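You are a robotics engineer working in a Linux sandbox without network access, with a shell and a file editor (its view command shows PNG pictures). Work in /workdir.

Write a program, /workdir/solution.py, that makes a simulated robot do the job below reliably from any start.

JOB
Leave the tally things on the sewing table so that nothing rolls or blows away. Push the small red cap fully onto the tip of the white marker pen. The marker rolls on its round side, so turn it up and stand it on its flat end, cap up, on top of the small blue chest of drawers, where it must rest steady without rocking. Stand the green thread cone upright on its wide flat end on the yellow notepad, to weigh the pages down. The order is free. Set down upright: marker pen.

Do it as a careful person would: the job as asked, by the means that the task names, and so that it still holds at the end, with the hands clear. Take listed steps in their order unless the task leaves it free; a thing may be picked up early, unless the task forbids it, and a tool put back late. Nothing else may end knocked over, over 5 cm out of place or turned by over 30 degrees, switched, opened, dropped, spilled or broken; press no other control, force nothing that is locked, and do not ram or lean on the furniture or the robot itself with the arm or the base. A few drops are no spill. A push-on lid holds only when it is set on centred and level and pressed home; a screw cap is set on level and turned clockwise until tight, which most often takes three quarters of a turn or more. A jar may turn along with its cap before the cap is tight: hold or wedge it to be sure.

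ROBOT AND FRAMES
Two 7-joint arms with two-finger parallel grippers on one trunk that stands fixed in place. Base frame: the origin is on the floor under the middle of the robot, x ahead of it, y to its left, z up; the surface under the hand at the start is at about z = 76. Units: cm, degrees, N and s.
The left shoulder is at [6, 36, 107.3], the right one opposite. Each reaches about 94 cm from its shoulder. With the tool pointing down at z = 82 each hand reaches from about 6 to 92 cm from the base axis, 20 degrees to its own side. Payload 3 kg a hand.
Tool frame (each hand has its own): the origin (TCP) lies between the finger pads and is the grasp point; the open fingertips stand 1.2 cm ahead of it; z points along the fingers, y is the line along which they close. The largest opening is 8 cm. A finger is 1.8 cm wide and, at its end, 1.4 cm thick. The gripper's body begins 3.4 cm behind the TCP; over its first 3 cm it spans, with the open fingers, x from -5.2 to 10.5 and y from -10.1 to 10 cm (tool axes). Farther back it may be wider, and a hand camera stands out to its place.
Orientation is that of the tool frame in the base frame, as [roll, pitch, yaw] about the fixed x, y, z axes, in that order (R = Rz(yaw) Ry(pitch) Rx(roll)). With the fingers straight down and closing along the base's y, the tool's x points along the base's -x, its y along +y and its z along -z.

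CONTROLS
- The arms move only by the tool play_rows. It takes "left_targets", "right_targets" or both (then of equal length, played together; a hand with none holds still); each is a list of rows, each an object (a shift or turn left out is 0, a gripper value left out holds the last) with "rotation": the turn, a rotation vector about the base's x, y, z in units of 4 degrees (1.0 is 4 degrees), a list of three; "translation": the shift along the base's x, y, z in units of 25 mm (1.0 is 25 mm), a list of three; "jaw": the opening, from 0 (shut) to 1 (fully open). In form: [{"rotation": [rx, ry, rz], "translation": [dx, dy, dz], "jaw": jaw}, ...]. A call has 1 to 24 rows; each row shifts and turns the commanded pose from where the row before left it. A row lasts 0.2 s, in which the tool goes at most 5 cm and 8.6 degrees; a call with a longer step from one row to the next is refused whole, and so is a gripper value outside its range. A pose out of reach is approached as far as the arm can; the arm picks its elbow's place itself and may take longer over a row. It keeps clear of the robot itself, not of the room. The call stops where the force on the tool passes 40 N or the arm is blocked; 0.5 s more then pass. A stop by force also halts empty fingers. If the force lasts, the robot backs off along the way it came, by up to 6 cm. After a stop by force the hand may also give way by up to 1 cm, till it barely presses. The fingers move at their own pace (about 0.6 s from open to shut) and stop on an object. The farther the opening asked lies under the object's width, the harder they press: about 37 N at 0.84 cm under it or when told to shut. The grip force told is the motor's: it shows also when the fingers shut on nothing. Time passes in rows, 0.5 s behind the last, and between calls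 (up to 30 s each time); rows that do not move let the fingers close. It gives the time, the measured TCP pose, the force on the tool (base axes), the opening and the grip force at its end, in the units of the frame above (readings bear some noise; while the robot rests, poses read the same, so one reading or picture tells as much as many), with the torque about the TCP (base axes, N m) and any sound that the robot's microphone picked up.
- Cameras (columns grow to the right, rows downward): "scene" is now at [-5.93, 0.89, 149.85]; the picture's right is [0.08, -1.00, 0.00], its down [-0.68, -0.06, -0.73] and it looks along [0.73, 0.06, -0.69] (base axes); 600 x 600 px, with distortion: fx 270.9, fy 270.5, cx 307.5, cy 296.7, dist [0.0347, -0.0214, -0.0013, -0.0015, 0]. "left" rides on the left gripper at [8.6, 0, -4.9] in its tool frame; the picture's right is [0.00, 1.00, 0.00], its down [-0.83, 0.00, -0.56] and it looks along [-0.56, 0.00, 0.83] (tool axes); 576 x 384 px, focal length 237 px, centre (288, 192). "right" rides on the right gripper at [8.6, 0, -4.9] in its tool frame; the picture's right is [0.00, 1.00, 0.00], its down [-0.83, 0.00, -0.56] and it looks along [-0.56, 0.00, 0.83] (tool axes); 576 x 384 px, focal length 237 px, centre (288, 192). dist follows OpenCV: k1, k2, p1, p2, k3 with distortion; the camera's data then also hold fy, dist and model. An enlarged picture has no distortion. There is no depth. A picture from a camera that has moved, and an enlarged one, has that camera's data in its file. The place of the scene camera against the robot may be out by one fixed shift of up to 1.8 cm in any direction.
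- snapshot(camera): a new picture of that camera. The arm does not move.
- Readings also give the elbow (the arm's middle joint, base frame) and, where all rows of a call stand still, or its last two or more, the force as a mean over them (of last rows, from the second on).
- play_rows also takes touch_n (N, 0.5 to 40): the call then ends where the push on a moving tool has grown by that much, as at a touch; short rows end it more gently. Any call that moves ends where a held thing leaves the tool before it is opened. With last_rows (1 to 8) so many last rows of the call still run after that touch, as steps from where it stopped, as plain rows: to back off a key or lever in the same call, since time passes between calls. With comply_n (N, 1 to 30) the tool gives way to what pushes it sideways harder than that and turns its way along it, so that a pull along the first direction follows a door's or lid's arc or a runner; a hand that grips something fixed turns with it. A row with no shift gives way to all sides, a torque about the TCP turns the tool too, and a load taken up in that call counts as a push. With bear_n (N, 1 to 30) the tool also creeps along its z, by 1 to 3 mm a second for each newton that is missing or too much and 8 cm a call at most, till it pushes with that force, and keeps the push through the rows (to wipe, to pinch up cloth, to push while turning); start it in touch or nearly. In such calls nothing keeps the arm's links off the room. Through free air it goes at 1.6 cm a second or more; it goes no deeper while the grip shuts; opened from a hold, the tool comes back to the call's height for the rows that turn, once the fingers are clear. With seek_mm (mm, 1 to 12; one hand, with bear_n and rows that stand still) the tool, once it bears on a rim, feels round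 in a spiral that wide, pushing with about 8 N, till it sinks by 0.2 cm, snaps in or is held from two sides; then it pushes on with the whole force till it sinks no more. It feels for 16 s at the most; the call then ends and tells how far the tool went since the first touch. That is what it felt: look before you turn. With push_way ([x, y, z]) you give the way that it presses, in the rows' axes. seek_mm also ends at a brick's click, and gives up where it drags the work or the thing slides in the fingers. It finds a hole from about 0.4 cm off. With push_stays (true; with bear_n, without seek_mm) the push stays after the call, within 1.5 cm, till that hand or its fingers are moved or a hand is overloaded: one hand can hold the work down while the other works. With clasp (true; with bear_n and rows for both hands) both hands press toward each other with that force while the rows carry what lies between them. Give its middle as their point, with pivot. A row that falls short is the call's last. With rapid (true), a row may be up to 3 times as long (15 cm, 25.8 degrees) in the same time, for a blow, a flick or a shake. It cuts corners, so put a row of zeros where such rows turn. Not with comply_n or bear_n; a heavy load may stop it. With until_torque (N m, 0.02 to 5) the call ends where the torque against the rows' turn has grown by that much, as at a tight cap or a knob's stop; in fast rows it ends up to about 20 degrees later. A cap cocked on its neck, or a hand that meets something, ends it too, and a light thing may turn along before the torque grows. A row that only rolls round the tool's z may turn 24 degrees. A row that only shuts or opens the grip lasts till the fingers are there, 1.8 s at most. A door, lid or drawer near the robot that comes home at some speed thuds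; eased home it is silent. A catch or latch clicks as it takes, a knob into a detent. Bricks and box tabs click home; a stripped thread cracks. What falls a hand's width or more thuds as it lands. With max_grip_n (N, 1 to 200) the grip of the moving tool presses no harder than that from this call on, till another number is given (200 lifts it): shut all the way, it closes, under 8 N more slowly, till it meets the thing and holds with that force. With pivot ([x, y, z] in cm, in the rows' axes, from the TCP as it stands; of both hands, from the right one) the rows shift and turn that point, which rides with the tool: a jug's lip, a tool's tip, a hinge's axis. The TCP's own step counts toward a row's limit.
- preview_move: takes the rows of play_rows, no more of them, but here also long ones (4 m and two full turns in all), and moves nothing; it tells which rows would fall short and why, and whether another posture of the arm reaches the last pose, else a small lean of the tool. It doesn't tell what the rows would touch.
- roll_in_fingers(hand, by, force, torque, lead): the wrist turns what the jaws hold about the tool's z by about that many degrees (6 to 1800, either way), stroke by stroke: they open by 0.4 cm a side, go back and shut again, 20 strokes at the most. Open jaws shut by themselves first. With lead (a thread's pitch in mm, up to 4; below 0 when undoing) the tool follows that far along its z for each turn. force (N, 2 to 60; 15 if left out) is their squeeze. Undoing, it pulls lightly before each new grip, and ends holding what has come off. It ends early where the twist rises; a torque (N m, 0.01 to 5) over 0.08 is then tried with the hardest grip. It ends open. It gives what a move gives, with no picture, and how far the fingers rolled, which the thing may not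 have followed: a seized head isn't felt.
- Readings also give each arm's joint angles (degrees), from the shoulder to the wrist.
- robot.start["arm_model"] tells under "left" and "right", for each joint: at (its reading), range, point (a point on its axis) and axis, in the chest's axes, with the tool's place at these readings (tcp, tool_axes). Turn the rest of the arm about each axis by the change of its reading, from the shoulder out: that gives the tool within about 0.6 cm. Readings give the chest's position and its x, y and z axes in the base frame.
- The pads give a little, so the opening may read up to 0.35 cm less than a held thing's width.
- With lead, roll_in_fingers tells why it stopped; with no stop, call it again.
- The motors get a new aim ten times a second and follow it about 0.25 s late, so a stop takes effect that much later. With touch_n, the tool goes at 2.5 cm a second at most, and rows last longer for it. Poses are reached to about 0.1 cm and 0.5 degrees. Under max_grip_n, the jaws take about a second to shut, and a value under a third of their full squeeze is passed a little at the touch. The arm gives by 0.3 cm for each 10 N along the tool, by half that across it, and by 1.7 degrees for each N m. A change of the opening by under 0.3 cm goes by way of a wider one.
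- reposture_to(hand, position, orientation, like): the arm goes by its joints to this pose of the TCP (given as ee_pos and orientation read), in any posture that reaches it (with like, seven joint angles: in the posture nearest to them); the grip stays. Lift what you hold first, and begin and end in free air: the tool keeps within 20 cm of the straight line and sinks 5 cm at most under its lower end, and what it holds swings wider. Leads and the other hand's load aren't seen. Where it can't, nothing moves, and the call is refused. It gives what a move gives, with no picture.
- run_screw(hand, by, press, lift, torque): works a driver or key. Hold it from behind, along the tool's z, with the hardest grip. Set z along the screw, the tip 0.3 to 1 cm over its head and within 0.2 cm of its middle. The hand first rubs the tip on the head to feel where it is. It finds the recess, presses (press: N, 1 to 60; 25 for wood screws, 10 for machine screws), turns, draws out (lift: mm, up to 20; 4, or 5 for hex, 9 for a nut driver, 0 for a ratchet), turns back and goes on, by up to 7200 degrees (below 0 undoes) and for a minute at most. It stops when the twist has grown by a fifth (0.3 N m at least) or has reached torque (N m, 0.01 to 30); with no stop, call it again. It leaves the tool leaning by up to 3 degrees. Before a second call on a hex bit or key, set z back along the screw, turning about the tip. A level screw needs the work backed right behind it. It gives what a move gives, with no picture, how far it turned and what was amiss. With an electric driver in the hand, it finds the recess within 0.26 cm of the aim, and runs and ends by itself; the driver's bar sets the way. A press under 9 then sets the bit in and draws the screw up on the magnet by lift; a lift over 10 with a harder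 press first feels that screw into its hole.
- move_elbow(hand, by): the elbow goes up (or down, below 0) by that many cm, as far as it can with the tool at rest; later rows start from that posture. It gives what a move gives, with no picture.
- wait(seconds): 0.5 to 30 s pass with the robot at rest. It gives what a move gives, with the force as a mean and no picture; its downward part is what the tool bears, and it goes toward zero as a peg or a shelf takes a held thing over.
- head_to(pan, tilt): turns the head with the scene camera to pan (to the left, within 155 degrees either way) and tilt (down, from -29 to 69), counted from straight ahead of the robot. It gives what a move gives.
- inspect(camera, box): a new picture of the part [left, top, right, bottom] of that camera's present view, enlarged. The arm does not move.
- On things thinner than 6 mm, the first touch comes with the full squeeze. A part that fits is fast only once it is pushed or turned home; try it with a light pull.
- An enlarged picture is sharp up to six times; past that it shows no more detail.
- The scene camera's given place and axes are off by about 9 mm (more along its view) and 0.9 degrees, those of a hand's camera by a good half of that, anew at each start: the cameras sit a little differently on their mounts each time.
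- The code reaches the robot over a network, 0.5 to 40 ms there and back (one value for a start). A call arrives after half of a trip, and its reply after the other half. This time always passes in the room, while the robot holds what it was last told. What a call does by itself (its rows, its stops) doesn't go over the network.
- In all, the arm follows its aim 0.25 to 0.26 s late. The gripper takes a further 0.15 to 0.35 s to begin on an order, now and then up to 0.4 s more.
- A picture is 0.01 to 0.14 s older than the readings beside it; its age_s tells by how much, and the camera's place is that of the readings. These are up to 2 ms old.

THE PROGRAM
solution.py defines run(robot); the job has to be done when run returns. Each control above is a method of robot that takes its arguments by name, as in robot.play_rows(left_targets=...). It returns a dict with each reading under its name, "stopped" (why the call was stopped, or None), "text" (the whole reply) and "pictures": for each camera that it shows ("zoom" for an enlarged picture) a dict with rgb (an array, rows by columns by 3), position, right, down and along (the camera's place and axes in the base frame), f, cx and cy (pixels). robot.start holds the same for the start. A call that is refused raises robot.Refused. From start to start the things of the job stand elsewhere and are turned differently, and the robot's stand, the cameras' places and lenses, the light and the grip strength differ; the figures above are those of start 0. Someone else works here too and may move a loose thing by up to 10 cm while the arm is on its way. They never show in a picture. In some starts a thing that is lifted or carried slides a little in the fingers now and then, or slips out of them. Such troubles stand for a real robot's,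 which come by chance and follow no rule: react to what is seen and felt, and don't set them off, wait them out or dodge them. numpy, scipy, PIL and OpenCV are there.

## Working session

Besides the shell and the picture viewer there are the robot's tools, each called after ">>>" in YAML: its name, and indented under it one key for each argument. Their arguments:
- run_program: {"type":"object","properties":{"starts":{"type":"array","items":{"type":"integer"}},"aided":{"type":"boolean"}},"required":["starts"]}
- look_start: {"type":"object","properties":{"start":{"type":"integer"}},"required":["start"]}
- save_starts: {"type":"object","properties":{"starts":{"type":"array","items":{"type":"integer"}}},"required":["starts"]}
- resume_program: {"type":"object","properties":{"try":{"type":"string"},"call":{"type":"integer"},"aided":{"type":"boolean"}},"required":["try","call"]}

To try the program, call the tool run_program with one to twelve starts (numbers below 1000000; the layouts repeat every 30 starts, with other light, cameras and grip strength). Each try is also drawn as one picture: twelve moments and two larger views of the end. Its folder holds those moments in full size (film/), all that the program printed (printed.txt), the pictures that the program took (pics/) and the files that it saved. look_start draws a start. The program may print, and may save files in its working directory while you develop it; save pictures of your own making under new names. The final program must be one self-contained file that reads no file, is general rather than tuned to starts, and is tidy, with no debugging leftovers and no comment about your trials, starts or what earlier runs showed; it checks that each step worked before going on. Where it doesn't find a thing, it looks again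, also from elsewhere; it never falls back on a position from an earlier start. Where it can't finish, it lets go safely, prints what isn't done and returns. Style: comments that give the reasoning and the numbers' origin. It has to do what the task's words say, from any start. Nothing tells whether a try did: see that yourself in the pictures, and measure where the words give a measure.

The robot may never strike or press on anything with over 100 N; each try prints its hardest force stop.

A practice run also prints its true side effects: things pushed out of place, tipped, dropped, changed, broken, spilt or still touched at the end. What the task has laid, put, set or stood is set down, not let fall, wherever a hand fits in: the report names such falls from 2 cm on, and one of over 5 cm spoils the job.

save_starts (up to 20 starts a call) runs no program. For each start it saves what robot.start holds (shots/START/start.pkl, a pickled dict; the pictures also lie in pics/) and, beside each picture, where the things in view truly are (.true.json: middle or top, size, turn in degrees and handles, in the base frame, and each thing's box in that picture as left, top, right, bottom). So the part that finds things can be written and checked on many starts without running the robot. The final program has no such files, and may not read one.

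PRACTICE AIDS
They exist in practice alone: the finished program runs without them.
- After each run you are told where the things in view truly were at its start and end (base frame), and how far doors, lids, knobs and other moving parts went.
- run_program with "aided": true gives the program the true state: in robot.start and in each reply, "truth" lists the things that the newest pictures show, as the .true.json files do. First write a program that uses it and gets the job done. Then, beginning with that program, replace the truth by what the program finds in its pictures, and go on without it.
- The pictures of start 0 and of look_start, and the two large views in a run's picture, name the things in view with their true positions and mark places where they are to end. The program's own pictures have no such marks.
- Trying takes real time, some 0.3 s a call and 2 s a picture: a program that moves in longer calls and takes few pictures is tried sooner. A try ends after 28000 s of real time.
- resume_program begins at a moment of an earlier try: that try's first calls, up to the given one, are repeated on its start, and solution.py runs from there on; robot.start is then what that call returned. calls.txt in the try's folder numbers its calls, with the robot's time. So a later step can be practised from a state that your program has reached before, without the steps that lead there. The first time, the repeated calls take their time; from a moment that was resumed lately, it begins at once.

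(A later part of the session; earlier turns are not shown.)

```bash
cd /workdir && cat src/c_move.py
```

```text
# ------------------------------------------------------------------------------------ moving

def tool_pose(stance):
    """At heading 0 and tilt 0 the fingers point down and the camera is on the robot's side.

    A positive tilt raises the camera. The heading is not wrapped: it follows the last joint.
    """
    return pose(stance[:3], "ZXY", stance[3], stance[4], stance[5] + 180)


def tool_turns(stances):
    angles = stances[..., 3:].reshape(-1, 3) + (0, 0, 180)
    return Rotation.from_euler("ZXY", angles, degrees=True).as_matrix().reshape(stances.shape[:-1] + (3, 3))


def stance_of(matrix, near):
    heading, roll, tilt = Rotation.from_matrix(matrix[:3, :3] * (-1, 1, -1)).as_euler("ZXY", degrees=True)
    return np.r_[matrix[:3, 3], near + wrapped(heading - near), roll, tilt]


def shifted(stances, shift):
    return stances + np.concatenate([shift, np.zeros_like(shift)], -1)


def drawn_back(stances, distance):
    return shifted(stances, -distance * tool_turns(stances)[..., 2])


def upright(hold, foot, heading):
    """The stance at which a thing, at the pose hold in the tool, stands upright on the point foot."""
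    x, y, z = hold[:3, 2] * (-1, 1, -1)
    stance = np.array([0, 0, 0, heading, np.degrees(np.arcsin(y)), np.degrees(np.arctan2(-x, z))])
    return shifted(stance, foot - moved(tool_pose(stance), hold[:3, 3]))


def subdivide(paths, cm, degrees):
    """Paths (..., waypoint, 6) in steps no longer than given, without their first points."""
    pieces = []
    for start, end in zip(np.moveaxis(paths, -2, 0)[:-1], np.moveaxis(paths, -2, 0)[1:]):
        change = end - start
        longest = max(np.linalg.norm(change[..., :3], axis=-1).max() / cm,
                      np.linalg.norm(change[..., 3:], axis=-1).max() / degrees)
        count = int(np.ceil(longest - 1e-6))
        pieces += [start + change * (i + 1) / count for i in range(count)]
    return np.stack(pieces or [paths[..., -1, :]], -2)


# Balls (x, y, z, radius) that fill out the hand in the tool frame, as the other hand's camera shows it.
HAND_BALLS = np.array(
    [(0, y, -5.9, 2.5) for y in np.linspace(-7.8, 7.8, 9)]                  # the slim, wide body
    + [(x, y, -4.7, 1.3) for x in (-0.9, 0.9) for y in (-8.9, 8.9)]
    + [(-3.7, 0, -6, 2.0), (-3.7, 0, -7.5, 2.0)]                            # a block on its back
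    + [(9.2, 0, -6, 2.0), (6.8, 0, -7.5, 1.2), (4.5, 0, -8.5, 1.2)]         # the camera on its stalk
    + [(0, y, -8.5, 3.0) for y in np.linspace(-7.4, 7.4, 6)]
    + [(0, y, -13, 3.4) for y in (-6.6, 6.6)]                               # knob and cable
    + [(0, 0, z, 5.3) for z in (-14, -18, -22, -26)])                       # the wrist
FINGER_BALLS = np.array([(0, 0.7, 0.3, 1.0), (0, 0.9, -1.2, 1.1), (0, 1.5, -2.8, 1.5)])
# Balls on the forearm: how far back from the wrist, how far toward its side plate, radius.
FOREARM_BALLS = np.array([(0, 0, 6), (0, 8, 5), (6, 8, 4.5), (12, 7.5, 4.5), (19, 4, 5.5), (26, 0, 6.3),
                          (32, 0, 6.5), (39, 0, 7.5)])


def finger_balls(opening):
    """The balls that fill out both fingers, in the tool frame."""
    return np.vstack([np.c_[points, FINGER_BALLS[:, 3]] for points in finger_points(FINGER_BALLS[:, :3], opening)])


class Chain:
    """One arm's joints, worked out for many postures at once."""

    def __init__(self, model, chest, plate_side):
        self.points, self.axes = moved(chest, model["point"]), np.array(model["axis"]) @ chest[:3, :3].T
        self.tcp, self.tool = moved(chest, model["tcp"]), chest[:3, :3] @ np.array(model["tool_axes"]).T
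        self.at, self.limits, self.plate_side = np.array(model["at"]), np.array(model["range"]), plate_side

    def forward(self, joints):
        """The tool's place and axes, and a point and the axis of each joint."""
        turn, shift, points, axes = np.eye(3)[None], np.zeros((len(joints), 3)), [], []
        for point, axis, angle in zip(self.points, self.axes, np.radians(joints - self.at).T[..., None, None]):
            cross = np.cross(np.eye(3), axis)
            points.append(turn @ point + shift)
            turn = turn @ (np.eye(3) + np.sin(angle) * cross + (1 - np.cos(angle)) * cross @ cross)
            axes.append(turn @ axis)
            shift = points[-1] - turn @ point
        return turn @ self.tcp + shift, turn @ self.tool, np.stack(points, 1), np.stack(axes, 1)

    def forearm(self, points, axes):
        back = axes[:, 4] * np.sign(((points[:, 3] - points[:, 4]) * axes[:, 4]).sum(1, keepdims=True))
        return (points[:, None, 4] + back[:, None] * FOREARM_BALLS[:, :1]
                + self.plate_side * axes[:, None, 5] * FOREARM_BALLS[:, 1:2])

    def follow(self, joints, steps):
        """Joint angles, miss in cm and forearm balls at each step of paths (path, step, 6).

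        Like the robot, this takes the least joint motion that does each step.
        """
        angles, misses, forearms = [], [], []
        for place, turn in zip(np.moveaxis(steps[..., :3], 1, 0), np.moveaxis(tool_turns(steps), 1, 0)):
            for last in (False, False, False, True):
                tcp, tool, points, axes = self.forward(joints)
                # 30 cm of shift weigh as much as a radian of turn.
                error = np.c_[(place - tcp) / 30, np.cross(tool, turn, axis=1).sum(2) / 2]
                if not last:
                    rates = np.concatenate([np.cross(axes, tcp[:, None] - points) / 30, axes], 2)
                    pull = np.linalg.solve(rates.transpose(0, 2, 1) @ rates + 1e-3 * np.eye(6), error[..., None])
                    joints = joints + np.degrees(rates @ pull)[..., 0]
            angles.append(joints)
            misses.append(30 * np.linalg.norm(error, axis=1))
            forearms.append(self.forearm(points, axes))
        return np.stack(angles, 1), np.stack(misses, 1), np.stack(forearms, 1)


class Link:
    """The robot, with its latest readings."""

    def __init__(self, robot):
        self.robot, self.readings = robot, dict(robot.start)

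    def call(self, name, **arguments):
        try:
            reply = getattr(self.robot, name)(**arguments)
        except self.robot.Refused as refusal:
            raise Trouble(f"the robot refused {name}: {refusal}") from None
        self.readings.update(reply)
        return reply


class Arm:
    """One arm with its gripper and camera."""

    LEAST_ROOM = 0.4        # cm; things are placed to about 0.3 cm
    LEAST_MARGIN = 5.0      # degrees; at a joint's limit the robot swings its elbow far out

    def __init__(self, name, link):
        self.name, self.link = name, link
        start = link.readings
        chest = np.eye(4)
        chest[:3] = np.c_[np.transpose(start["chest axes"]), start["chest position"]]
        self.chain = Chain(start["arm_model"][name], chest, -1 if name == "left" else 1)
        self.home = self.aim = stance_of(self.pose, 0)
        self.gains = white_gains(start["pictures"][name])
        self.mount = calibrate_mount(start["pictures"][name], self.opening)
        self.load = self.hold = None    # the shape that is held, and its pose in the tool frame
        self.scene = self.other = None

    def reading(self, key):
        return np.array(self.link.readings[f"{self.name}_{key}"], float)

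    @property
    def pose(self):
        return pose(self.reading("ee_pos"), "ZYX", *self.reading("orientation")[::-1])

    @property
    def stance(self):
        return stance_of(self.pose, self.aim[3])

    @property
    def opening(self):
        return float(self.reading("opening"))

    @property
    def barely_holds(self):
        """Whether the load has slid so far that only its last 1.5 cm are between the fingers."""
        return -self.hold[:3, 3] @ self.hold[:3, 2] > self.load.height - 0.3

    # Pictures

    def view_of(self, picture):
        tool = self.pose
        parts = [HAND_FRONT] + [finger for part in FINGER_PARTS for finger in finger_points(part, self.opening)]
        return View(picture, tool @ self.mount, self.gains, [moved(tool, part) for part in parts],
                    self.load and {self.load: tool @ self.hold})

    def snapshot(self):
        return self.link.call("snapshot", camera=self.name)["pictures"][self.name]

    def close_up(self, points):
        """An enlarged picture that takes in these points."""
        lens = self.link.robot.start["pictures"][self.name]
        size = np.array(lens["rgb"].shape[1::-1])
        seen = local(self.pose @ self.mount, points)
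        pixels = np.clip(seen[:, :2] / np.maximum(seen[:, 2:], 1) * lens["f"] + (lens["cx"], lens["cy"]), 0, size)
        # A box of the picture's own proportions; past six times an enlargement shows no more.
        box = np.floor(size * np.clip((np.ptp(pixels, axis=0) / size).max(), 1 / 6, 1))
        corner = np.clip(np.round((pixels.min(0) + pixels.max(0) - box) / 2), 0, size - box)
        reply = self.link.call("inspect", camera=self.name, box=[int(edge) for edge in (*corner, *(corner + box))])
        return reply["pictures"]["zoom"]

    # Planning

    def balls(self):
        """Middles and radii of the balls that fill out this arm as it stands."""
        _, _, points, axes = self.chain.forward(self.reading("joint angles")[None])
        return (np.vstack([moved(self.pose, HAND_BALLS[:, :3]), self.chain.forearm(points, axes)[0]]),
                np.r_[HAND_BALLS[:, 3], FOREARM_BALLS[:, 2]])

    def room(self, centres, radii, obstacles, floor):
        """The least gap between balls (..., ball, 3) and the obstacles, the floor and the other arm."""
        gaps = centres[..., 2] - floor
        for matrix, prisms in obstacles:
            inside = local(matrix, centres)
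            for prism in prisms:
                gaps = np.minimum(gaps, prism.distance(inside))
        # The robot keeps its arms a few cm apart, and would leave the path to do so.
        others, other_radii = self.other.balls()
        apart = cdist(centres.reshape(-1, 3), others) - other_radii - 4
        return (np.minimum(gaps, apart.min(1).reshape(gaps.shape)) - radii).min(-1)

    def cost(self, paths, joints, opening, obstacles, load=None, floor=None, ends_only=False):
        """What speaks against each path (path, waypoint, 6), and the joint angles at its end.

        The cost is infinite where a path is out of reach or blocked. load is a held (shape, hold).
        With a floor given the hand is at work there, and only the fingers may come down to it.
        ends_only is for looking ahead, where the way between two stances is chosen later.
        """
        steps = subdivide(paths, *((8, 18) if ends_only else (2, 8)))
        checked = slice(-1, None) if ends_only else slice(None)
        tips = finger_balls(opening)
        if load:
            shape, hold = load
            radius = shape.prisms[0].radius
            axis = np.outer(np.linspace(radius, shape.height - radius, 7), UP)
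            tips = np.vstack([tips, np.c_[moved(hold, axis), np.full(7, radius)]])
        turns, places = np.swapaxes(tool_turns(steps[:, checked]), -1, -2), steps[:, checked, None, :3]
        room = np.minimum(self.room(HAND_BALLS[:, :3] @ turns + places, HAND_BALLS[:, 3], obstacles, floor or TABLE_Z),
                          self.room(tips[:, :3] @ turns + places, tips[:, 3], obstacles, 0 if floor else TABLE_Z))
        costs, joints = np.full(len(paths), np.inf), np.broadcast_to(joints, (len(paths), 7)).copy()
        free = np.flatnonzero(room.min(1) > self.LEAST_ROOM)
        if len(free):
            angles, misses, forearms = self.chain.follow(joints[free], steps[free])
            room = np.minimum(room[free], self.room(forearms[:, checked], FOREARM_BALLS[:, 2], obstacles, TABLE_Z))
            margin = np.minimum(angles - self.chain.limits[:, 0], self.chain.limits[:, 1] - angles).min(2)
            # The arm loses a way to move when it is stretched (elbow under 27 degrees) or the wrist is straight.
            margin = np.minimum(margin, angles[..., 3] - 27)
            straight = np.exp(-(angles[..., 5] / 10) ** 2)
            crowding = 30 * np.exp(-np.abs(room) / 1.2) + (30 * np.exp(-np.abs(margin) / 8) + 6 * straight)[:, checked]
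            swing = np.abs(np.diff(angles, axis=1, prepend=joints[free, None])).max(2).sum(1)
            allowed = (room.min(1) > self.LEAST_ROOM) & (margin.min(1) > self.LEAST_MARGIN) & (misses.max(1) < 0.5)
            costs[free] = np.where(allowed, crowding.max(1) + crowding.mean(1) + swing / 40, np.inf)
            joints[free] = angles[:, -1]
        return costs, joints

    def route(self, goal, opening):
        """The best way to a stance: straight, or up, across (perhaps nearer the robot) and down."""
        start, (inward, leftward) = self.aim, self.scene.table[:3, :2].T
        paths = [np.linspace(start, goal, 5)]
        for rise in (0, 4, 9, 15, 23):
            up, down = start.copy(), goal.copy()
            up[2] = down[2] = max(start[2], goal[2]) + rise
            for nearer, turned in product((0, 12, 24), (0.5, 0, 1)):
                between = shifted((up + down) / 2, -nearer * inward)
                between[3:] = up[3:] + turned * (down - up)[3:]
                paths.append([start, up, between, down, goal])
        if self.load and goal[2] > start[2] + 6:    # a load may also stay low until it is well over the table
            for share, x, y in product((0.3, 0.6), (0, 4, 8), (0, -4, 4)):
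                low = shifted(start + share * (goal - start), x * inward + y * leftward)
                high = low.copy()
                low[2], high[2] = start[2], goal[2]
                paths.append([start, low, high, (high + goal) / 2, goal])
        paths, load = np.array(paths), self.load and (self.load, self.hold)
        legs = np.linalg.norm(np.diff(paths[..., :3], axis=1), axis=2)
        costs = legs.sum(1) / 12
        if load:    # a thing that slips out bounces about a third as far as it fell, and should stay on the table
            points = np.linspace(paths[:, :-1, :3], paths[:, 1:, :3], 7)
            scatter = np.maximum(points[..., 2] - TABLE_Z, 1) / 3
            risk = np.exp(-np.maximum(self.scene.from_edge(points), 0) / scatter) + scatter / 30
            costs += 2 * (risk.mean(0) * legs).sum(1)
        # The short ways are tried first, as one of them mostly does.
        for batch in np.array_split(np.argsort(costs), [4, 16]):
            against = self.cost(paths[batch], self.reading("joint angles"), opening, self.scene.obstacles(), load)[0]
            if np.isfinite(against).any():
                return paths[batch[np.argmin(against + costs[batch])]][1:]
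        return None

    # Moving

    def play(self, stances, opening=None, cm=3.0, degrees=7.0, give=0.15, **options):
        """Go through stances on straight lines; returns why the robot stopped early, or None.

        A load counts as having slid when the opening changes by more than give.
        """
        steps = subdivide(np.vstack([self.aim, stances]), cm, degrees)
        turns = Rotation.from_matrix(tool_turns(np.vstack([self.aim, steps])))
        # Rows count shifts in 2.5 cm and turns in 4 degrees, and the jaw in its full 8 cm.
        rows = [{"translation": (shift / 2.5).tolist(), "rotation": (turn / 4).tolist()} for shift, turn in
                zip(np.diff(steps[:, :3], axis=0, prepend=self.aim[None, :3]),
                    (turns[1:] * turns[:-1].inv()).as_rotvec(degrees=True))]
        if opening is not None:
            rows[0]["jaw"] = opening / 8
        # A load that slides down drags over the table, so it is felt for after every 4.5 cm.
        # The cone would be caught by its top and pulled over on so long a way.
        count = int(np.clip((1.5 if self.load is CONE else 4.5) / cm, 1, 24)) if self.load else 24
        for first in range(0, len(rows), count):
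            before = self.opening
            reply = self.link.call("play_rows", **{self.name + "_targets": rows[first:first + count]}, **options)
            self.aim = steps[:first + count][-1]
            off = self.stance - self.aim
            # The robot counts on from its aim, but from where it is after a stop or a miss.
            if reply["stopped"] or np.linalg.norm(off[:3]) > 0.3 or np.linalg.norm(off[3:]) > 1.2:
                self.aim = self.stance
            if self.load and (abs(self.opening - before) > give or self.reading("grip_force") < 5):
                raise Slid(f"the {self.load.name} slid in the fingers")
            if reply["stopped"]:
                return reply["stopped"]
            if np.linalg.norm(off[:3]) > 1.5 or np.linalg.norm(off[3:]) > 5:
                raise Trouble(f"the {self.name} hand fell short by {np.linalg.norm(off[:3]):.1f} cm")
        return None

    def go(self, stances, opening=None, **options):
        """Like play, for a move on which nothing should be met."""
        stopped = self.play(stances, opening, **options)
        if stopped:
            raise Trouble(f"the {self.name} hand was stopped: {stopped}")

    def travel(self, goals, opening=None, **options):
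        """Go to the first of the goals to which there is a free way, and return its index."""
        for rise in (0, 4, 4):      # a hand that is hemmed in may get free by going straight up
            if rise:
                self.go([shifted(self.aim, UP * rise)], cm=0.5)
            for index, goal in enumerate(goals):
                path = self.route(goal, max(self.opening, opening or 0))
                if path is not None:
                    self.go(path, opening, cm=1.5 if self.load else 3.0, **options)
                    return index
        raise Blocked(f"there is no free way for the {self.name} hand")

    def grip(self, opening, **options):
        """Open or shut the fingers; the further rows give them time to get there."""
        self.link.call("play_rows", **{self.name + "_targets": [{"jaw": opening / 8}, {}, {}]}, **options)
```

```bash
cd /workdir && cat src/a_head.py && cat src/x_miss.py src/z_dev.py ed.py
```

```text
"""Stand the green cone on the notepad, cap the marker and stand it on the chest of drawers.

The marker is first stood on the table, so that one hand can put the cap on from above and
press it home against the table. It is then lifted by its cap on to the chest.

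Each round of work begins with a look and does whatever is still missing. A thing that was
moved or has slipped is therefore simply found and taken again.

Units are cm, degrees and N. A pose is a 4x4 matrix; a tool pose that the arm is sent to is a
"stance" [x, y, z, heading, roll, tilt]. Shapes were measured in enlarged hand-camera pictures.
"""
from collections import Counter
from contextlib import suppress
from dataclasses import dataclass
from itertools import product

import cv2
import numpy as np
from scipy.ndimage import map_coordinates
from scipy.optimize import minimize
from scipy.spatial.distance import cdist
from scipy.spatial.transform import Rotation

HANDS = ("left", "right")
UP = np.array([0.0, 0.0, 1.0])
TABLE_Z = 76.0
TABLE_HALF_WIDTH = 40.0
WORK_DEPTH = 62.0           # the loose things are sought this far in from the table's front edge


class Trouble(Exception):
    """A step did not work; the message says what was seen or felt."""


class Slid(Trouble):
    """The grip went slack or the opening changed while a thing was carried."""


class Blocked(Trouble):
    """There is no free way to where a hand has to go."""


class Awkward(Trouble):
    """No grip is free with which a thing could be brought to its place."""

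    def __init__(self, shape):
        super().__init__(f"no hand can take the {shape.name} where it has to go")
        self.shape = shape


class Missing(Trouble):
    """A search of the whole table did not find a thing."""


# ---------------------------------------------------------------------------------- geometry

def pose(at=(0, 0, 0), axes="Z", *angles):
    """The pose at a point, turned about its own axes in the order given."""
    matrix = np.eye(4)
    matrix[:3, 3] = at
    for axis, angle in zip(axes, np.radians(angles)):
        i, j = {"X": (1, 2), "Y": (2, 0), "Z": (0, 1)}[axis]
        turn = np.eye(4)
        turn[i, i] = turn[j, j] = np.cos(angle)
        turn[j, i], turn[i, j] = np.sin(angle), -np.sin(angle)
        matrix = matrix @ turn
    return matrix


def moved(matrix, points):
    return np.asarray(points, float) @ matrix[:3, :3].T + matrix[:3, 3]


def local(matrix, points):
    return (np.asarray(points, float) - matrix[:3, 3]) @ matrix[:3, :3]


def heading_of(vector):
    return np.degrees(np.arctan2(vector[1], vector[0]))


def wrapped(angle, period=360):
    """The same angle, within half a period of zero."""
    return (angle + period / 2) % period - period / 2


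def lathe(*profile):
    """Corner points of a convex round body from its (height, radius) profile."""
    angle = np.linspace(0, 2 * np.pi, 24, endpoint=False)
    return np.vstack([np.c_[r * np.cos(angle), r * np.sin(angle), np.full(24, z)] for z, r in profile])


def block(xs, ys, zs):
    return np.array([(x, y, z) for x in xs for y in ys for z in zs], float)


def surroundings(points, matrix, margin):
    """Points of a thing, moved to its pose and spread by a margin to all sides."""
    return (moved(matrix, points)[:, None] + block(*[(-margin, margin)] * 3)).reshape(-1, 3)


@dataclass(frozen=True)
class Prism:
    """An obstacle: a rectangle with rounded corners, drawn out along z. Covers box and cylinder."""
    centre: tuple
    half: tuple
    radius: float = 0.0

    def distance(self, points):
        beyond = np.abs(points - self.centre) - self.half
        flat = np.hypot(*np.moveaxis(np.maximum(beyond[..., :2], 0), -1, 0))
        flat += np.minimum(beyond[..., :2].max(-1), 0) - self.radius
        high = beyond[..., 2]
        return np.hypot(np.maximum(flat, 0), np.maximum(high, 0)) + np.minimum(np.maximum(flat, high), 0)

    def corners(self):
        if self.radius:
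            return lathe((-self.half[2], self.radius), (self.half[2], self.radius)) + self.centre
        return block(*[(-half, half) for half in self.half]) + self.centre


def post(x, y, low, high, radius):
    return Prism((x, y, (low + high) / 2), (0, 0, (high - low) / 2), radius)


def crate(xs, ys, zs):
    limits = np.array([xs, ys, zs], float)
    return Prism(tuple(limits.mean(1)), tuple(np.diff(limits)[:, 0] / 2))


# ------------------------------------------------------------------------------------ things

@dataclass(frozen=True, eq=False)
class Shape:
    """A kind of thing. Its origin is the middle of the face it stands on, z runs up its axis."""
    name: str
    colour: str
    coloured: list          # convex parts that show this colour
    plain: list             # its other convex parts
    prisms: list
    height: float
    lying: tuple = None     # on its side: height of the origin, and lean of the axis from upright
    spins: tuple = (0,)     # turns about its axis from which a fit is begun
    pale: tuple = ()        # flat faces that are grey, or that glare may turn white

    @property
    def middle(self):
        """The point of the axis in the middle of the coloured parts."""
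        heights = self.coloured[0][:, 2]
        return UP * (heights.min() + heights.max()) / 2

    def parts(self, matrix):
        """Corner points of all its convex parts, at a pose."""
        return [moved(matrix, part) for part in self.coloured + self.plain]

    def pale_faces(self, matrix, eye):
        """Corner points of the pale faces that are turned to a camera, at a pose."""
        return [moved(matrix, face) for face in self.pale
                if (local(matrix, eye) - face.mean(0)) @ (face.mean(0) - self.middle) > 0]


RADIUS = 0.9                # of both barrel and cap
BARREL_TOP = 8.75           # the cap's mouth comes to rest here when it is home
NECK_TOP = 11.25            # a cap that misses the neck stands on it at this height
CAP_HEIGHT = 4.7
BARREL = lathe((0, RADIUS), (BARREL_TOP, RADIUS))
CAP_TOP = lathe((CAP_HEIGHT, 0.74))
CAP_PARTS = [lathe((0, RADIUS), (4.48, RADIUS), (CAP_HEIGHT, 0.74)),
             block((0.85, 1.25), (-0.17, 0.17), (0.8, 4.33))]       # the clip marks the cap's x

PEN = Shape("marker pen", "red",
            [lathe((BARREL_TOP, 0.55), (10.8, 0.55), (11.3, 0.3)), lathe((11.3, 0.18), (11.9, 0.18), (12.2, 0.02))],
            [BARREL], [post(0, 0, 0, 12.2, RADIUS)], 12.2, (RADIUS, 90))
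CAP = Shape("cap", "red", CAP_PARTS, [], [post(0, 0, 0, CAP_HEIGHT, 1.1)], CAP_HEIGHT,
            (RADIUS, 90), (60, 180, 300), (CAP_TOP,))
CAPPED = Shape("capped marker", "red", [part + UP * BARREL_TOP for part in CAP_PARTS], [BARREL],
               [post(0, 0, 0, 13.45, 1.1)], BARREL_TOP + CAP_HEIGHT, (RADIUS, 90), (60, 180, 300),
               (CAP_TOP + UP * BARREL_TOP,))
CONE = Shape("green cone", "green", [lathe((0.5, 3.4), (10.3, 2.44), (10.7, 1.3))], [lathe((10.7, 1.2), (12, 1.2))],
             [post(0, 0, 0, top, radius) for top, radius in ((5, 3.4), (8, 2.9), (10.5, 2.5), (12, 1.2))],
             12.0, (3.42, 95.5))
PAD = Shape("notepad", "yellow", [block((-10.5, 10.5), (-13.7, 13.7), (0.4, 0.8))], [],
            [crate((-10.5, 10.5), (-13.7, 13.7), (0, 0.8))], 0.8, None, (0, 45, 90, 135))
# The grey drawer fronts and their handles may be at either end.
CHEST = Shape("chest of drawers", "slate", [block((-8, 8), (-9, 9), (0, 12.2))], [],
              [crate((-8, 8), (-9, 9), (0, 12.2)), crate((-10.8, 10.8), (-4, 4), (0, 8.6))], 12.2, None,
              (0, 30, 60, 90, 120, 150), tuple(block((x,), (-9, 9), (0, 12.2)) for x in (8, -8)))

# The fixed fittings, from the middle of the table's front edge (x inward, y to the left), with 0.4 cm to
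# spare. The thread stand's plates begin at 6.2 cm, but a hand under them needs 2.5 cm to lift a thing.
FITTINGS = [post(14.3, -4, 0, 53, 1.0), post(14.3, -4, 0, 0.5, 2.3),    # pole and foot of the thread stand
            crate((6.8, 21.8), (-4.7, -3.3), (3, 6.5)), crate((4, 26), (-5, -3), (49.5, 51.5)),     # its cross arms
            post(6.8, -4, 3.7, 7.2, 4.9), post(6.8, -4, 7, 14.2, 0.7),      # empty plate and spindle
            post(21.8, -4, 3.7, 7.2, 4.9), post(21.8, -4, 7, 19.2, 3.5),    # plate with the red cone
            crate((35, 90), (13, 27), (0, 25)), crate((40, 52), (15, 24), (0, 31)),  # sewing machine
            crate((42.5, 73.5), (-11, -4.5), (0, 8))]               # brush
# Other red things, with 1.3 cm to spare for an error in their place: on the table the red cone and
# the brush's handle, and on the notepad the binding strip, which may be at either end.
RED_FITTINGS = [post(21.5, -4, 6, 19, 4.6), crate((41.7, 74.3), (-11.3, -4.2), (2.2, 8.8))]
BINDING = [block((-11.8, 11.8), (13 * end, 17.3 * end), (0, 1)) for end in (1, -1)]


# fault injection: the first try at capping is aimed 1.5 cm beside the pen
_slip2 = Job.slip_on
_I = {'done': False}
def _islip(self, arm):
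    if not _I['done']:
        _I['done'] = True
        a = int(abs(self.link.robot.start['left_ee_pos'][0]) * 100) % 8 * 45
        self.scene.things[PEN] = pose(moved(pose((0, 0, 0), 'Z', a), (1.5, 0, 0))) @ self.scene.things[PEN]
        _print('INJECT miss toward', a)
    return _slip2(self, arm)
Job.slip_on = _islip


# ======================= DEV HOOKS
import pickle, time, traceback
np.set_printoptions(precision=2, suppress=True, linewidth=200)
_N = {PEN: 'marker pen', CAP: 'marker cap', CHEST: 'small parts chest', CONE: 'green thread cone', PAD: 'tally pad', CAPPED: 'marker pen'}
_LOG = []; _T = {}; _S = {'depth': 0, 'n': 0, 'link': None}
_F = []; _print = print
def dprint(*a): _F.append(' '.join(map(str, a)))
_P = set()
def print(*a, **k):
    dprint('>>', *a)
    if a not in _P: _P.add(a); _print(*a, **k)
_H = {}
def _slips(n, name, r):
    for arm in _S.get('arms', []):
        if not arm.load or name != 'play_rows' or arm.opening > 7:
            if not arm.load: _H.pop(arm.name, None)
            continue
        t = _T.get(_N[arm.load])
        if not t or t.get('when') != r.get('time'): continue
        now = (arm.load, local(arm.pose, t['centre']))
        old = _H.get(arm.name)
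        if old and old[0] is now[0] and np.linalg.norm(old[1] - now[1]) > 0.3:
            dprint(f"      #{n} SLIP {arm.load.name} by {now[1] - old[1]} z {t['centre']} tilt {t['tilt']} open {arm.opening} F {arm.reading('grip_force')} t={r['time']}")
        _H[arm.name] = now
def _moves(n, r):
    for t in r.get('truth') or []:
        old = _T.get(t['name'])
        held = [_N[a.load] for a in _S.get('arms', []) if a.load] + ['marker cap'] * any(a.load is CAPPED for a in _S.get('arms', []))
        if old and t['name'] in _N.values() and t['name'] not in held and np.linalg.norm(np.subtract(old['centre'], t['centre'])) > 1:
            dprint(f"      #{n} MOVED {t['name']} {old['centre']} {old.get('yaw')} -> {t['centre']} {t.get('yaw')} tilt {t.get('tilt')} t={r.get('time')}")
_init = Job.__init__
def _jinit(self, robot): _init(self, robot); _S['arms'] = self.arms
Job.__init__ = _jinit
_call = Link.call
def _tcall(self, name, **k):
    r = _call(self, name, **k); _S['n'] += 1; _S['link'] = self
    _moves(_S['n'], r)
    for t in r.get('truth') or []: _T[t['name']] = dict(t, when=r.get('time'))
    _slips(_S['n'], name, r)
    _LOG.append((name, k, r))
    if r.get('stopped') or 'heard' in r['text'] or 'out of reach' in r['text']:
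        dprint('      #%d' % _S['n'], 'STOP', r.get('stopped'), [l for l in r['text'].split('\n') if 'heard' in l or 'out of reach' in l])
    return r
Link.call = _tcall
def _err(shape, M):
    t = _T.get(_N[shape])
    if M is None or t is None: return 'n/a'
    c = moved(M, UP * (6.1 if shape is CAPPED else shape.height / 2) + (np.array([.17, 0, 0]) if shape is CAP else 0))
    return f"err {c - t['centre']} tilt {np.degrees(np.arccos(np.clip(M[2,2],-1,1))):.1f}/{t['tilt']} at {t['centre']}"
def _wrap(cls, name, after=None):
    f = getattr(cls, name)
    def g(self, *a, **k):
        t0 = time.process_time(); _S['depth'] += 1
        try: r = f(self, *a, **k)
        finally: _S['depth'] -= 1
        dprint('  ' * _S['depth'] + f"#{_S['n']} {name} {time.process_time() - t0:.1f}s", after(self, r, *a, **k) if after else '')
        return r
    setattr(cls, name, g)
def _hold(arm):
    H = arm.hold; a = H[:3, 2]; s = -H[:3, 3] @ a
    return f"along {s:.2f} off {moved(H, UP * s)} ang {np.degrees(np.arctan2(a[0], -a[2])):.1f} {np.degrees(np.arcsin(a[1])):.1f} clipy {H[1,0]:.2f} open {arm.opening}"
_wrap(Job, 'look', lambda s, r, arm, view=None: arm.name + ' ' + ' | '.join(f"{sh.name[:5]} {_err(sh, M).split(' tilt')[0]}{'' if stands(M) else 'L'}" for sh, M in s.scene.things.items()))
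_wrap(Job, 'focus', lambda s, r, arm, shape, p=None: f"{shape.name} {r} {_err(shape, s.scene.things.get(shape))}")
_wrap(Job, 'check_hold', lambda s, r, arm, p=None: f"{arm.load.name} {_hold(arm)} {_err(arm.load, arm.pose @ arm.hold)}")
_wrap(Job, 'plan', lambda s, r, arm, shape, o, st: f"{arm.name} {shape.name} {[tuple(np.round(g[[3,5]]).astype(int).tolist()) for g in r[0]]} {np.round(r[1])}")
_wrap(Job, 'slip_on', lambda s, r, arm: f"{r} pen {_T.get('marker pen',{}).get('centre')} {_T.get('marker pen',{}).get('tilt')} cap {_T.get('marker cap',{}).get('centre')}")
_wrap(Arm, 'travel', lambda s, r, *a, **k: f"{s.name} #{r} {s.aim} q {np.round(s.reading('joint angles')).astype(int)} t={s.link.readings['time']}")
for _n in ('take', 'set_down', 'press_home', 'peer', 'recover', 'give_up_load', 'lay_anew', 'make_way'): _wrap(Job, _n)
_run = run
def run(robot):
    for t in robot.start.get('truth') or []: _T[t['name']] = t
    try: _run(robot)
    except Exception: traceback.print_exc(file=__import__('sys').stdout)
    finally:
        pickle.dump((robot.start, _LOG), open('log.pkl', 'wb')); open('dev.txt', 'w').write('\n'.join(_F) + '\n')
        _print('\n'.join([l.strip()[:110] for l in _F if 'SLIP' in l or 'MOVED' in l][:4]))
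A,B,C,D,Z='src/a_head.py','src/b_see.py','src/c_move.py','src/d_job.py','src/z_dev.py'
def sub(f,a,b):
    s=open(f).read(); assert s.count(a)==1,(f,s.count(a),a); open(f,'w').write(s.replace(a,b))
def between(f,a,b,new):
    s=open(f).read(); i=s.index(a); j=s.index(b,i) if b else len(s); open(f,'w').write(s[:i]+new+s[j:])
```

```bash
cd /workdir && cat src/b_see.py
```

```text
# ------------------------------------------------------------------------------------ seeing

# The hand camera on the tool as built: columns are the picture's right, down and line of view.
CAMERA_MOUNT = np.array([[0, -0.8265, -0.563, 8.6], [1, 0, 0, 0], [0, -0.563, 0.8265, -4.9], [0, 0, 0, 1]])
# Corners of the dark face that a finger pad turns to the camera; y counts from the gripping face.
PAD_FACE = np.array([[0.94, 0.89, 1.02], [0.7, 0.02, 1.18], [0.94, 0, -0.52], [1.0, 0.91, -0.55]])
FINGER_PARTS = [block((-1.0, 1.0), (-0.03, 1.45), (-1.0, 1.25)),
                np.vstack([block((-1.0, 1.05), (0, 1.5), (-0.6,)), block((-1.1, 1.1), (0.2, 3.0), (-3.6,))])]
HAND_FRONT = block((-2.2, 2.2), (-10, 10), (-4.4, -3.4))      # shows at the foot of the picture


def finger_points(points, opening):
    """The same points on both fingers, in the tool frame."""
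    return [(points + (0, opening / 2, 0)) * (1, side, 1) for side in (1, -1)]


def calibrate_mount(picture, opening):
    """Find where a hand camera really sits (up to 1.3 cm off) from the two pads in its picture."""
    grey = np.log(cv2.GaussianBlur(picture["rgb"].astype(np.float32).mean(2), (0, 0), 0.8) + 8)
    slopes = [cv2.Sobel(grey, cv2.CV_32F, 1 - k, k) / 8 for k in (0, 1)]

    def pixels(seen):
        return seen[..., :2] / seen[..., 2:] * picture["f"] + (picture["cx"], picture["cy"])

    points, normals = [], []
    for face in finger_points(PAD_FACE, opening):
        corners = pixels(local(CAMERA_MOUNT, face))
        for i in range(4):
            normal = (corners[i] - corners[i - 1])[::-1] * (1, -1)
            normal *= np.sign(normal @ (corners[i] - corners.mean(0))) / np.linalg.norm(normal)
            points.append(np.linspace(face[i - 1], face[i], 12)[1:-1])
            normals.append(np.tile(normal, (10, 1)))
    points, normals = local(CAMERA_MOUNT, np.vstack(points)), np.vstack(normals)

    def contrast(seen):
        # The face is darker than all around it; tanh keeps one strong edge from deciding alone.
        at = np.moveaxis(pixels(seen)[..., ::-1] - 0.5, -1, 0)
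        rise = sum(map_coordinates(slopes[k], at, order=1) * normals[:, k] for k in (0, 1))
        return np.tanh(rise / 0.12).mean(-1)

    across = np.arange(-1.2, 1.21, 0.06)
    shifts = np.stack(np.meshgrid(across, across, np.arange(-1.68, 1.7, 0.12)), -1).reshape(-1, 3)
    first = np.r_[shifts[contrast(points - shifts[:, None]).argmax()], 0]
    simplex = first + np.vstack([np.zeros(4), np.diag([0.05, 0.05, 0.05, 0.5])])
    result = minimize(lambda x: -contrast(local(pose(x[:3], "Z", x[3]), points)), first, method="Nelder-Mead",
                      options={"initial_simplex": simplex, "xatol": 2e-3, "fatol": 1e-4})
    return CAMERA_MOUNT @ pose(result.x[:3], "Z", result.x[3])


def white_gains(picture):
    """Gains that take out a camera's colour cast: most of what is bright here is grey or white."""
    pixels = picture["rgb"][::4, ::4].reshape(-1, 3).astype(np.float32)
    top, low = pixels.max(1), pixels.min(1)
    grey = pixels[(top < 245) & (low > 70) & (low > 0.7 * top)]
    return np.median(grey[:, 1:2] / grey, 0) if len(grey) > 50 else np.ones(3, np.float32)


class View:
    """A picture with its camera's pose, and the fingers and held thing that stand in its way."""

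    def __init__(self, picture, camera, gains, hand=(), load=None):
        self.camera, self.hand, self.load = camera, list(hand), load or {}
        self.f, self.centre = picture["f"], np.array([picture["cx"], picture["cy"]])
        rgb = picture["rgb"]
        if picture.get("dist") is not None:
            lens = np.array([[self.f, 0, self.centre[0]], [0, self.f, self.centre[1]], [0, 0, 1]])
            rgb = cv2.undistort(rgb, lens, np.array(picture["dist"], float))
        # Overexposed white has lost its cast, so the gains must not give it the opposite one.
        balanced = np.minimum(rgb * gains, 255 * gains.min())
        self.image = cv2.GaussianBlur(balanced.astype(np.float32), (0, 0), 0.8)
        self.size = np.array(rgb.shape[1::-1])
        self.masks = {}

    def project(self, points):
        seen = local(self.camera, points)
        return seen[..., :2] / np.maximum(seen[..., 2:], 0.5) * self.f + self.centre

    def depth(self, point):
        return local(self.camera, point)[..., 2]

    def hit(self, pixels, height):
        """Where the rays through pixels meet a level plane (far away, if they never do)."""
        flat = (np.asarray(pixels, float) - self.centre) / self.f
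        rays = np.concatenate([flat, np.ones_like(flat[..., :1])], -1) @ self.camera[:3, :3].T
        return self.camera[:3, 3] + rays * (height - self.camera[2, 3]) / np.minimum(rays[..., 2:], -1e-3)

    def paint(self, parts):
        canvas = np.zeros(self.size[::-1], np.uint8)
        for part in parts:
            if self.depth(part).max() > 1:
                hull = cv2.convexHull(np.clip(self.project(part) - 0.5, -2e4, 2e4).astype(np.float32))
                cv2.fillConvexPoly(canvas, np.round(hull * 16).astype(np.int32), 1, shift=4)
        return canvas > 0

    def mask(self, colour):
        """Pixels of a colour. Shares of the brightness are used, so that shade does not matter."""
        if colour not in self.masks:
            r, g, b = np.moveaxis(self.image, -1, 0)
            if colour == "red":
                strength = r - np.maximum(g, b)
                gate = strength > np.maximum(0.25 * r, 12)
            elif colour == "green":
                strength = g - np.maximum(r, b)
                gate = strength > 0.13 * g + 1.8       # under the hand the cone is all but black
            elif colour == "yellow":
                strength = np.minimum(r, g) - b
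                gate = (strength > 0.14 * g) & (g > 0.88 * r) & (g > 70)
            else:   # slate: its green lies half way from red to blue, that of the blue crate near red
                strength = b - r
                gate = (strength > 8 + 0.035 * b) & (g - r > 0.3 * strength) & (g - r < 0.75 * strength)
            # A blurred edge lies where the colour has fallen to half of what it is just inside.
            inside = cv2.dilate(np.where(gate, strength, 0), np.ones((5, 5)))
            self.masks[colour] = (inside > 0) & (strength > 0.5 * inside)
        return self.masks[colour]

    def outside(self, parts, pixels):
        """Signed distance in pixels from the joint outline of convex parts."""
        distances = []
        for part in parts:
            hull = cv2.convexHull(self.project(part).astype(np.float32))[:, 0].astype(float)
            normals = (np.roll(hull, -1, 0) - hull)[:, ::-1] * (1, -1)
            normals /= np.maximum(np.linalg.norm(normals, axis=1, keepdims=True), 1e-9)
            distances.append((pixels @ normals.T - (normals * hull).sum(1)).max(1))
        return np.min(distances, 0)


# What other things may do to a pixel, as bits: show the same colour there, or stand in front.
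ALIKE, HIDDEN = 1, 2


def outline(mask, cover):
    """Points (column, row, veiled) on the edge of a mask, leaving out those of other things of its colour.

    A veiled point may be where something in front begins: the thing reaches at least that far.
    """
    alike, hidden = (cv2.dilate(cover & bit, np.ones((5, 5))) > 0 for bit in (ALIKE, HIDDEN))
    rows, columns = np.nonzero((mask[1:] != mask[:-1]) & ~alike[1:])
    level = np.c_[columns + 0.5, rows + 1.0, hidden[rows, columns]]
    rows, columns = np.nonzero((mask[:, 1:] != mask[:, :-1]) & ~alike[:, 1:])
    return np.vstack([level, np.c_[columns + 1.0, rows + 0.5, hidden[rows, columns]]])


def fit(view, shape, points, pose_of, first, spread, slack=0.5):
    """Move a model until its outline runs through the points; returns its pose.

    pose_of turns parameters into a pose, and spread is how far each is expected from first.
    The tolerance narrows from slack times the thing's width, so that edges of other things drop
    out. Points inside the outline count less, as glare and unknown things in front make such edges.
    """
    def distances(x):
        matrix = pose_of(x)
        beyond = view.outside([moved(matrix, part) for part in shape.coloured], points[:, :2])
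        # The colour also ends where pale faces and plain parts begin.
        for part in shape.pale_faces(matrix, view.camera[:3, 3]) + [moved(matrix, part) for part in shape.plain]:
            rim = -view.outside([part], points[:, :2])
            beyond = np.where(np.abs(rim) < np.abs(beyond), rim, beyond)
        return np.where(points[:, 2], np.maximum(beyond, 0), beyond)

    x, spread = np.array(first, float), np.array(spread, float)
    width = np.ptp(view.project(moved(pose_of(x), np.vstack(shape.coloured))), axis=0).min()
    points = points[::len(points) // 200 + 1]
    for tolerance in np.geomspace(max(slack * width, 3), max(0.015 * width, 1.5), 12) if len(points) >= 10 else ():
        now = distances(x)
        slopes = np.array([distances(x + step) - now for step in np.diag(spread * 0.004)]).T / 0.004
        # Neighbouring points err together, so all of them count as some 60 separate ones.
        weights = np.where(now < 0, 0.6, 1) / (1 + (now / tolerance) ** 2) ** 2 * 60 / len(points) / tolerance ** 2
        stiffness = slopes.T @ (weights[:, None] * slopes) + np.eye(len(x))
        x -= spread * np.linalg.solve(stiffness, slopes.T @ (weights * now) + (x - first) / spread)
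    return pose_of(x)


def misfit(view, shape, matrix, cover, spill_counts=True):
    """Share of a thing's area, at this pose, on which picture and model disagree; infinite if unseen.

    They disagree where the colour leaves gaps in the model, and where it spills over its outline.
    """
    parts = [moved(matrix, part) for part in shape.coloured]
    if view.depth(parts[0]).min() < 1:
        return np.inf
    camera, heights = local(matrix, view.camera[:3, 3])[2], shape.coloured[0][:, 2]
    in_front = [part for part in shape.plain
                if (camera < heights.min() if part[:, 2].mean() < heights.min() else camera > heights.max())]
    drawn, mask = view.paint(parts), view.mask(shape.colour)
    model = drawn & (cover & HIDDEN == 0) & ~view.paint([moved(matrix, part) for part in in_front])
    whole = cv2.contourArea(cv2.convexHull(view.project(parts[0]).astype(np.float32)))
    if model.sum() < max(0.3 * whole, 8):
        return np.inf
    labels = cv2.connectedComponents(mask.astype(np.uint8))[1]
    spill = np.isin(labels, np.unique(labels[model & mask])) & ~drawn & (cover & ALIKE == 0)
    gaps = model & ~mask
    # Pale faces leave holes in the colour, and glare may do so anywhere on the smooth chest.
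    pale = view.paint(shape.pale_faces(matrix, view.camera[:3, 3]))
    excused = np.where(pale, 0.9, 0.5 * (shape is CHEST))[gaps].sum()
    # What is half hidden is easier to match wrongly.
    doubt = 0.2 * max(1 - (model & (cover == 0)).sum() / whole, 0)
    return (spill_counts * spill.sum() + gaps.sum() - excused) / model.sum() + doubt


def wrong_end(view, matrix):
    """Whether the cap's end that faces the camera belies a pose. Its outline is much the same either way round."""
    eye = local(matrix, view.camera[:3, 3]) - CAP.middle
    if abs(eye[2]) - CAP_HEIGHT / 2 < 0.15 * np.linalg.norm(eye):       # neither end shows
        return False
    mouth = eye[2] < 0
    rings = [view.project(moved(matrix, lathe((0 if mouth else CAP_HEIGHT, radius)))) for radius in (0.2, 0.72)]
    middle, rim = (np.median(map_coordinates(view.image[..., 0], ring.T[::-1] - 0.5, order=1)) for ring in rings)
    return mouth != (middle < 0.88 * rim)       # the bore is a third darker than its rim, the top is even


def best(results):
    """The (misfit, pose) with the least misfit."""
    return min(results, key=lambda result: result[0], default=(np.inf, None))


def find_table(views):
    """The pose of the middle of the table's front edge, from its bright rim against the floor."""
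    points, inward, weights = [], [], []
    for view in views:
        grey = cv2.GaussianBlur(view.image.min(2), (0, 0), 1.0)
        level = (np.log(grey + 10) * 45).astype(np.uint8)
        rows, columns = np.nonzero(cv2.Canny(level, 40, 70) & (cv2.dilate(grey, np.ones((7, 7))) > 95))
        along = np.dstack([cv2.Sobel(grey, cv2.CV_32F, 0, 1), -cv2.Sobel(grey, cv2.CV_32F, 1, 0)])[rows, columns]
        pixels = np.c_[columns, rows] + 0.5
        at = view.hit(pixels, TABLE_Z)[:, :2]
        along = view.hit(pixels + along / (np.hypot(*along.T)[:, None] + 1e-6), TABLE_Z)[:, :2] - at
        near = np.hypot(*at.T) < 140
        points.append(at[near])
        inward.append((along[:, ::-1] * (1, -1) / (np.hypot(*along.T)[:, None] + 1e-9))[near])
        # The scene camera's place is known three times worse than that of a hand's.
        weights.append(np.full(near.sum(), 1.0 if view.hand else 0.3))
    points, inward, weights = np.vstack(points), np.vstack(inward), np.concatenate(weights)

    def vote(offsets, chosen, low, high):
        edges = np.arange(low, high, 0.5)
        counts = np.histogram(offsets[chosen], edges, weights=weights[chosen])[0]
        votes = np.convolve(counts, [0.5, 1, 1, 1, 0.5], "same")
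        return votes.max(), edges[votes.argmax()] + 0.25

    results = []
    for yaw in np.arange(-120, 120, 0.5):
        axes = pose((0, 0, 0), "Z", yaw)[:2, :2]
        (x, y), (to_x, to_y) = (points @ axes).T, (inward @ axes).T
        front_votes, front = vote(x, to_x > 0.97, 25, 85)
        side_votes, middle = vote(y + np.sign(to_y) * TABLE_HALF_WIDTH, (np.abs(to_y) > 0.97) & (x > front), -30, 30)
        results.append((np.sqrt(front_votes * side_votes), yaw, front, middle))
    votes, yaw, front, middle = max(results)
    # Both a front and a side edge must have shown over some 40 pixels.
    return pose((0, 0, TABLE_Z), "Z", yaw) @ pose((front, middle, 0)) if votes > 40 else None


def stands(matrix):
    return matrix[2, 2] > 0.9


class Scene:
    """What is known of the table and of where the loose things are."""

    def __init__(self, table):
        self.table = table
        self.things = {}
        self.last_seen = {}     # where a thing that has gone from sight may still be

    def forget(self, shape):
        self.last_seen[shape] = self.things.pop(shape)

    def remove(self, shape):
        """Take a thing off the table's plan; returns the pose it had."""
        self.last_seen.pop(shape, None)
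        return self.things.pop(shape)

    def from_edge(self, points):
        """How far in from the nearest edge of the table points lie."""
        x, y, _ = np.moveaxis(local(self.table, points), -1, 0)
        return np.minimum(x, TABLE_HALF_WIDTH - np.abs(y))

    def on_table(self, point):
        """Whether a point lies in the part of the table that is searched, give or take 3 cm."""
        return self.from_edge(point) > -3 and local(self.table, point)[0] < WORK_DEPTH

    def over(self, base, point, margin=0.0):
        """Whether a point lies over the chest or the pad, that far in from its edge."""
        return base in self.things and bool(
            (np.abs(local(self.things[base], point)[:2]) < np.array(base.prisms[0].half[:2]) - margin).all())

    def bases(self, point):
        """Those of chest and pad that lie under a point."""
        return [base for base in (CHEST, PAD) if self.over(base, point) and point[2] > TABLE_Z + base.height - 0.5]

    def floor(self, point):
        """Height of the surface that something at this point rests on."""
        return TABLE_Z + max((base.height for base in self.bases(point)), default=0)

    def obstacles(self, skip=()):
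        things = {**self.last_seen, **self.things}
        return [(self.table, FITTINGS)] + [(things[shape], shape.prisms) for shape in things if shape not in skip]

    def room(self, points, skip):
        """The distance from points to the nearest obstacle."""
        return np.min([prism.distance(local(matrix, points))
                       for matrix, prisms in self.obstacles(skip) for prism in prisms], 0)

    def lookalikes(self, shape):
        """Corner points of the things outside the job that have this thing's colour."""
        parts = [moved(self.table, prism.corners()) for prism in RED_FITTINGS]
        parts += [moved(self.things[PAD], end) for end in BINDING if PAD in self.things]
        return parts if shape.colour == "red" else []

    def cover(self, view, shape, point):
        """What the known things do to each pixel, for a thing at this point."""
        solids = [moved(self.table, prism.corners()) for prism in FITTINGS]
        alike = self.lookalikes(shape)
        # The camera looks in between the fingers, so they hide nothing of a slim thing that they hold.
        hiding = view.hand[:1] if shape in view.load and shape is not CONE else list(view.hand)
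        for other, matrix in {**self.things, **view.load}.items():
            if other not in (shape, PAD) and not self.over(other, point):
                (hiding if other in view.load else solids).extend(other.parts(matrix))
                if other.colour == shape.colour:
                    alike += [surroundings(part, matrix, 0.2) for part in other.coloured]
        eye = view.camera[:3, 3]
        hiding += [solid for solid in solids if shape not in view.load and
                   (shape is PAD or np.hypot(*(solid.mean(0) - eye)[:2]) < np.hypot(*(point - eye)[:2]))]
        return (ALIKE * view.paint(alike) + HIDDEN * view.paint(hiding)).astype(np.uint8)

    def agreement(self, view, shape):
        """The misfit of a thing at the place where it is thought to be, and the part of it due to gaps."""
        if shape not in self.things:
            return np.inf, np.inf
        matrix = self.things[shape]
        cover = self.cover(view, shape, moved(matrix, shape.middle))
        return misfit(view, shape, matrix, cover), misfit(view, shape, matrix, cover, spill_counts=False)

    def patches(self, view, shape):
        """Where patches of the right colour and size lie, as (point, height of the surface under it)."""
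        held = [part for other, matrix in view.load.items() for part in other.parts(matrix)]
        mask = view.mask(shape.colour) & ~view.paint(held + self.lookalikes(shape))
        _, _, stats, centres = cv2.connectedComponentsWithStats(mask.astype(np.uint8))
        size = np.ptp(shape.coloured[0], axis=0)
        broadside = size.prod() / size.min()
        rises = [shape.middle[2]] + ([shape.lying[0]] if shape.lying else [])
        found = []
        for area, centre in zip(stats[1:, cv2.CC_STAT_AREA], centres[1:] + 0.5):
            for floor in (TABLE_Z, TABLE_Z + PAD.height, TABLE_Z + CHEST.height) if shape.lying else (TABLE_Z,):
                points = [view.hit(centre, floor + rise) for rise in rises]
                # Seen end on or half hidden it is much smaller, and the chest shows up to three faces.
                points = [point for point in points if self.on_table(point)
                          and (not shape.lying or self.floor(point) == floor)
                          and area >= 8 and 0.12 < area * (view.depth(point) / view.f) ** 2 / broadside < 2.5]
                found += [(point, floor) for point in points[:1]]
        return found

    def match(self, view, shape, point, floor):
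        """The best (misfit, pose) for a thing that rests on the floor given and shows at this point."""
        cover = self.cover(view, shape, point)
        reach = 1.3 * np.ptp(shape.coloured[0], axis=0).max() * view.f / view.depth(point)
        points = outline(view.mask(shape.colour), cover)
        points = points[np.linalg.norm(points[:, :2] - view.project(point), axis=1) < reach]
        # A guess is (height of the origin, lean, heading, spin, slack, handicap, the point's height over the middle).
        guesses = [(floor, 0, 0, spin, 0.5, 0.01, 0) for spin in shape.spins]
        if shape is CHEST:      # seen from the front, only its top shows the colour
            guesses += [(floor, 0, 0, spin, 0.2, 0.01, shape.middle[2]) for spin in shape.spins]
        if shape is CONE and PAD in self.things:        # with its foot half on the pad it leans away from it
            away = heading_of(point - self.things[PAD][:3, 3])
            guesses += [(TABLE_Z + rise, lean, away, 0, 0.5, 0.04, 0) for rise, lean in ((0.5, 8), (0.9, 15))]
        if shape.lying:
            lying = (floor + shape.lying[0], shape.lying[1])
            guesses += [(*lying, heading, spin, 0.5, 0.01, 0) for heading in range(0, 360, 60) for spin in shape.spins]
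        if shape in self.things:
            # The known pose wins a tie: a clip before or behind the cap does not show in its outline.
            known = self.things[shape]
            if stands(known):
                guesses.append((floor, 0, 0, heading_of(known[:3, 0]), 0.15, 0, 0))
            else:
                guesses.append((*lying, heading_of(known[:3, 2]), heading_of(known[2, :2] * (-1, 1)), 0.15, 0, 0))
        results = []
        for origin, lean, heading, spin, slack, handicap, above in guesses if len(points) >= 10 else ():
            height = origin + shape.middle[2] * np.cos(np.radians(lean))
            at = view.hit(view.project(point), height + above)

            def pose_of(x):
                return pose((x[0], x[1], height), "ZYZ", x[2], lean, x[3]) @ pose(-shape.middle)

            if height > view.camera[2, 3] - 1:
                continue
            spread = (5, 5, 40 if lean else 1e-3, 40)
            matrix = fit(view, shape, points, pose_of, (*at[:2], heading, spin), spread, slack)
            if not stands(matrix):      # from afar it can look the same lying and standing; standing is the safer guess
                handicap += 0.002 * view.depth(at) + 0.06 * (shape is CAP and wrong_end(view, matrix))
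            elif lean and (self.over(PAD, matrix[:3, 3], 2) or not self.over(PAD, matrix[:3, 3], -4)):
                continue
            if self.on_table(moved(matrix, shape.middle)):
                results.append((misfit(view, shape, matrix, cover) + handicap, matrix))
        return best(results)

    def match_held(self, view, shape, tool, hold):
        """The best (misfit, hold) for a thing in the fingers that was last seen at this hold.

        Flat pads let a thing slide down along them and turn about the line of the grip, but hardly
        otherwise; it may also have been pushed aside as they shut. Such a change is believed only
        where it explains the picture clearly better.
        """
        cover = self.cover(view, shape, moved(tool @ hold, shape.middle))
        points = outline(view.mask(shape.colour), cover)
        down = -UP @ tool[:3, :3] * (1, 0, 1)

        def result(slide, turn, spread, slack):
            def pose_of(x):
                return tool @ pose(x[:3], "YXZ", *x[3:6]) @ hold @ pose((0, 0, 0), "Z", x[6])

            first = (*(slide * down), turn, 0, 0, 0)
            near = view.outside([surroundings(np.vstack(shape.coloured), pose_of(first), 1.0)], points[:, :2]) < 0
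            matrix = fit(view, shape, points[near], pose_of, first, spread, slack)
            return misfit(view, shape, matrix, cover), np.linalg.inv(tool) @ matrix

        error, kept = result(0, 0, (0.15, 0.1, 0.15, 0.7, 0.5, 0.5, 15), 0.15)
        slips = [result(slide, turn, (1, 0.1, 1, 15, 0.5, 0.5, 15), 0.4)
                 for slide in (0, 1, 2.5) for turn in (0, -20, 20) if error > 0.04]
        slips.append(result(0, 0, (0.6, 0.1, 0.6, 0.7, 0.5, 0.5, 15), 0.3))
        if shape is CONE:       # so thick a thing may also stay askew between the pads
            slips.append(result(0, 0, (0.6, 0.3, 0.6, 5, 8, 8, 15), 0.3))
        return best(slips) if 1.2 * best(slips)[0] + 0.05 < error else (error, kept)
```

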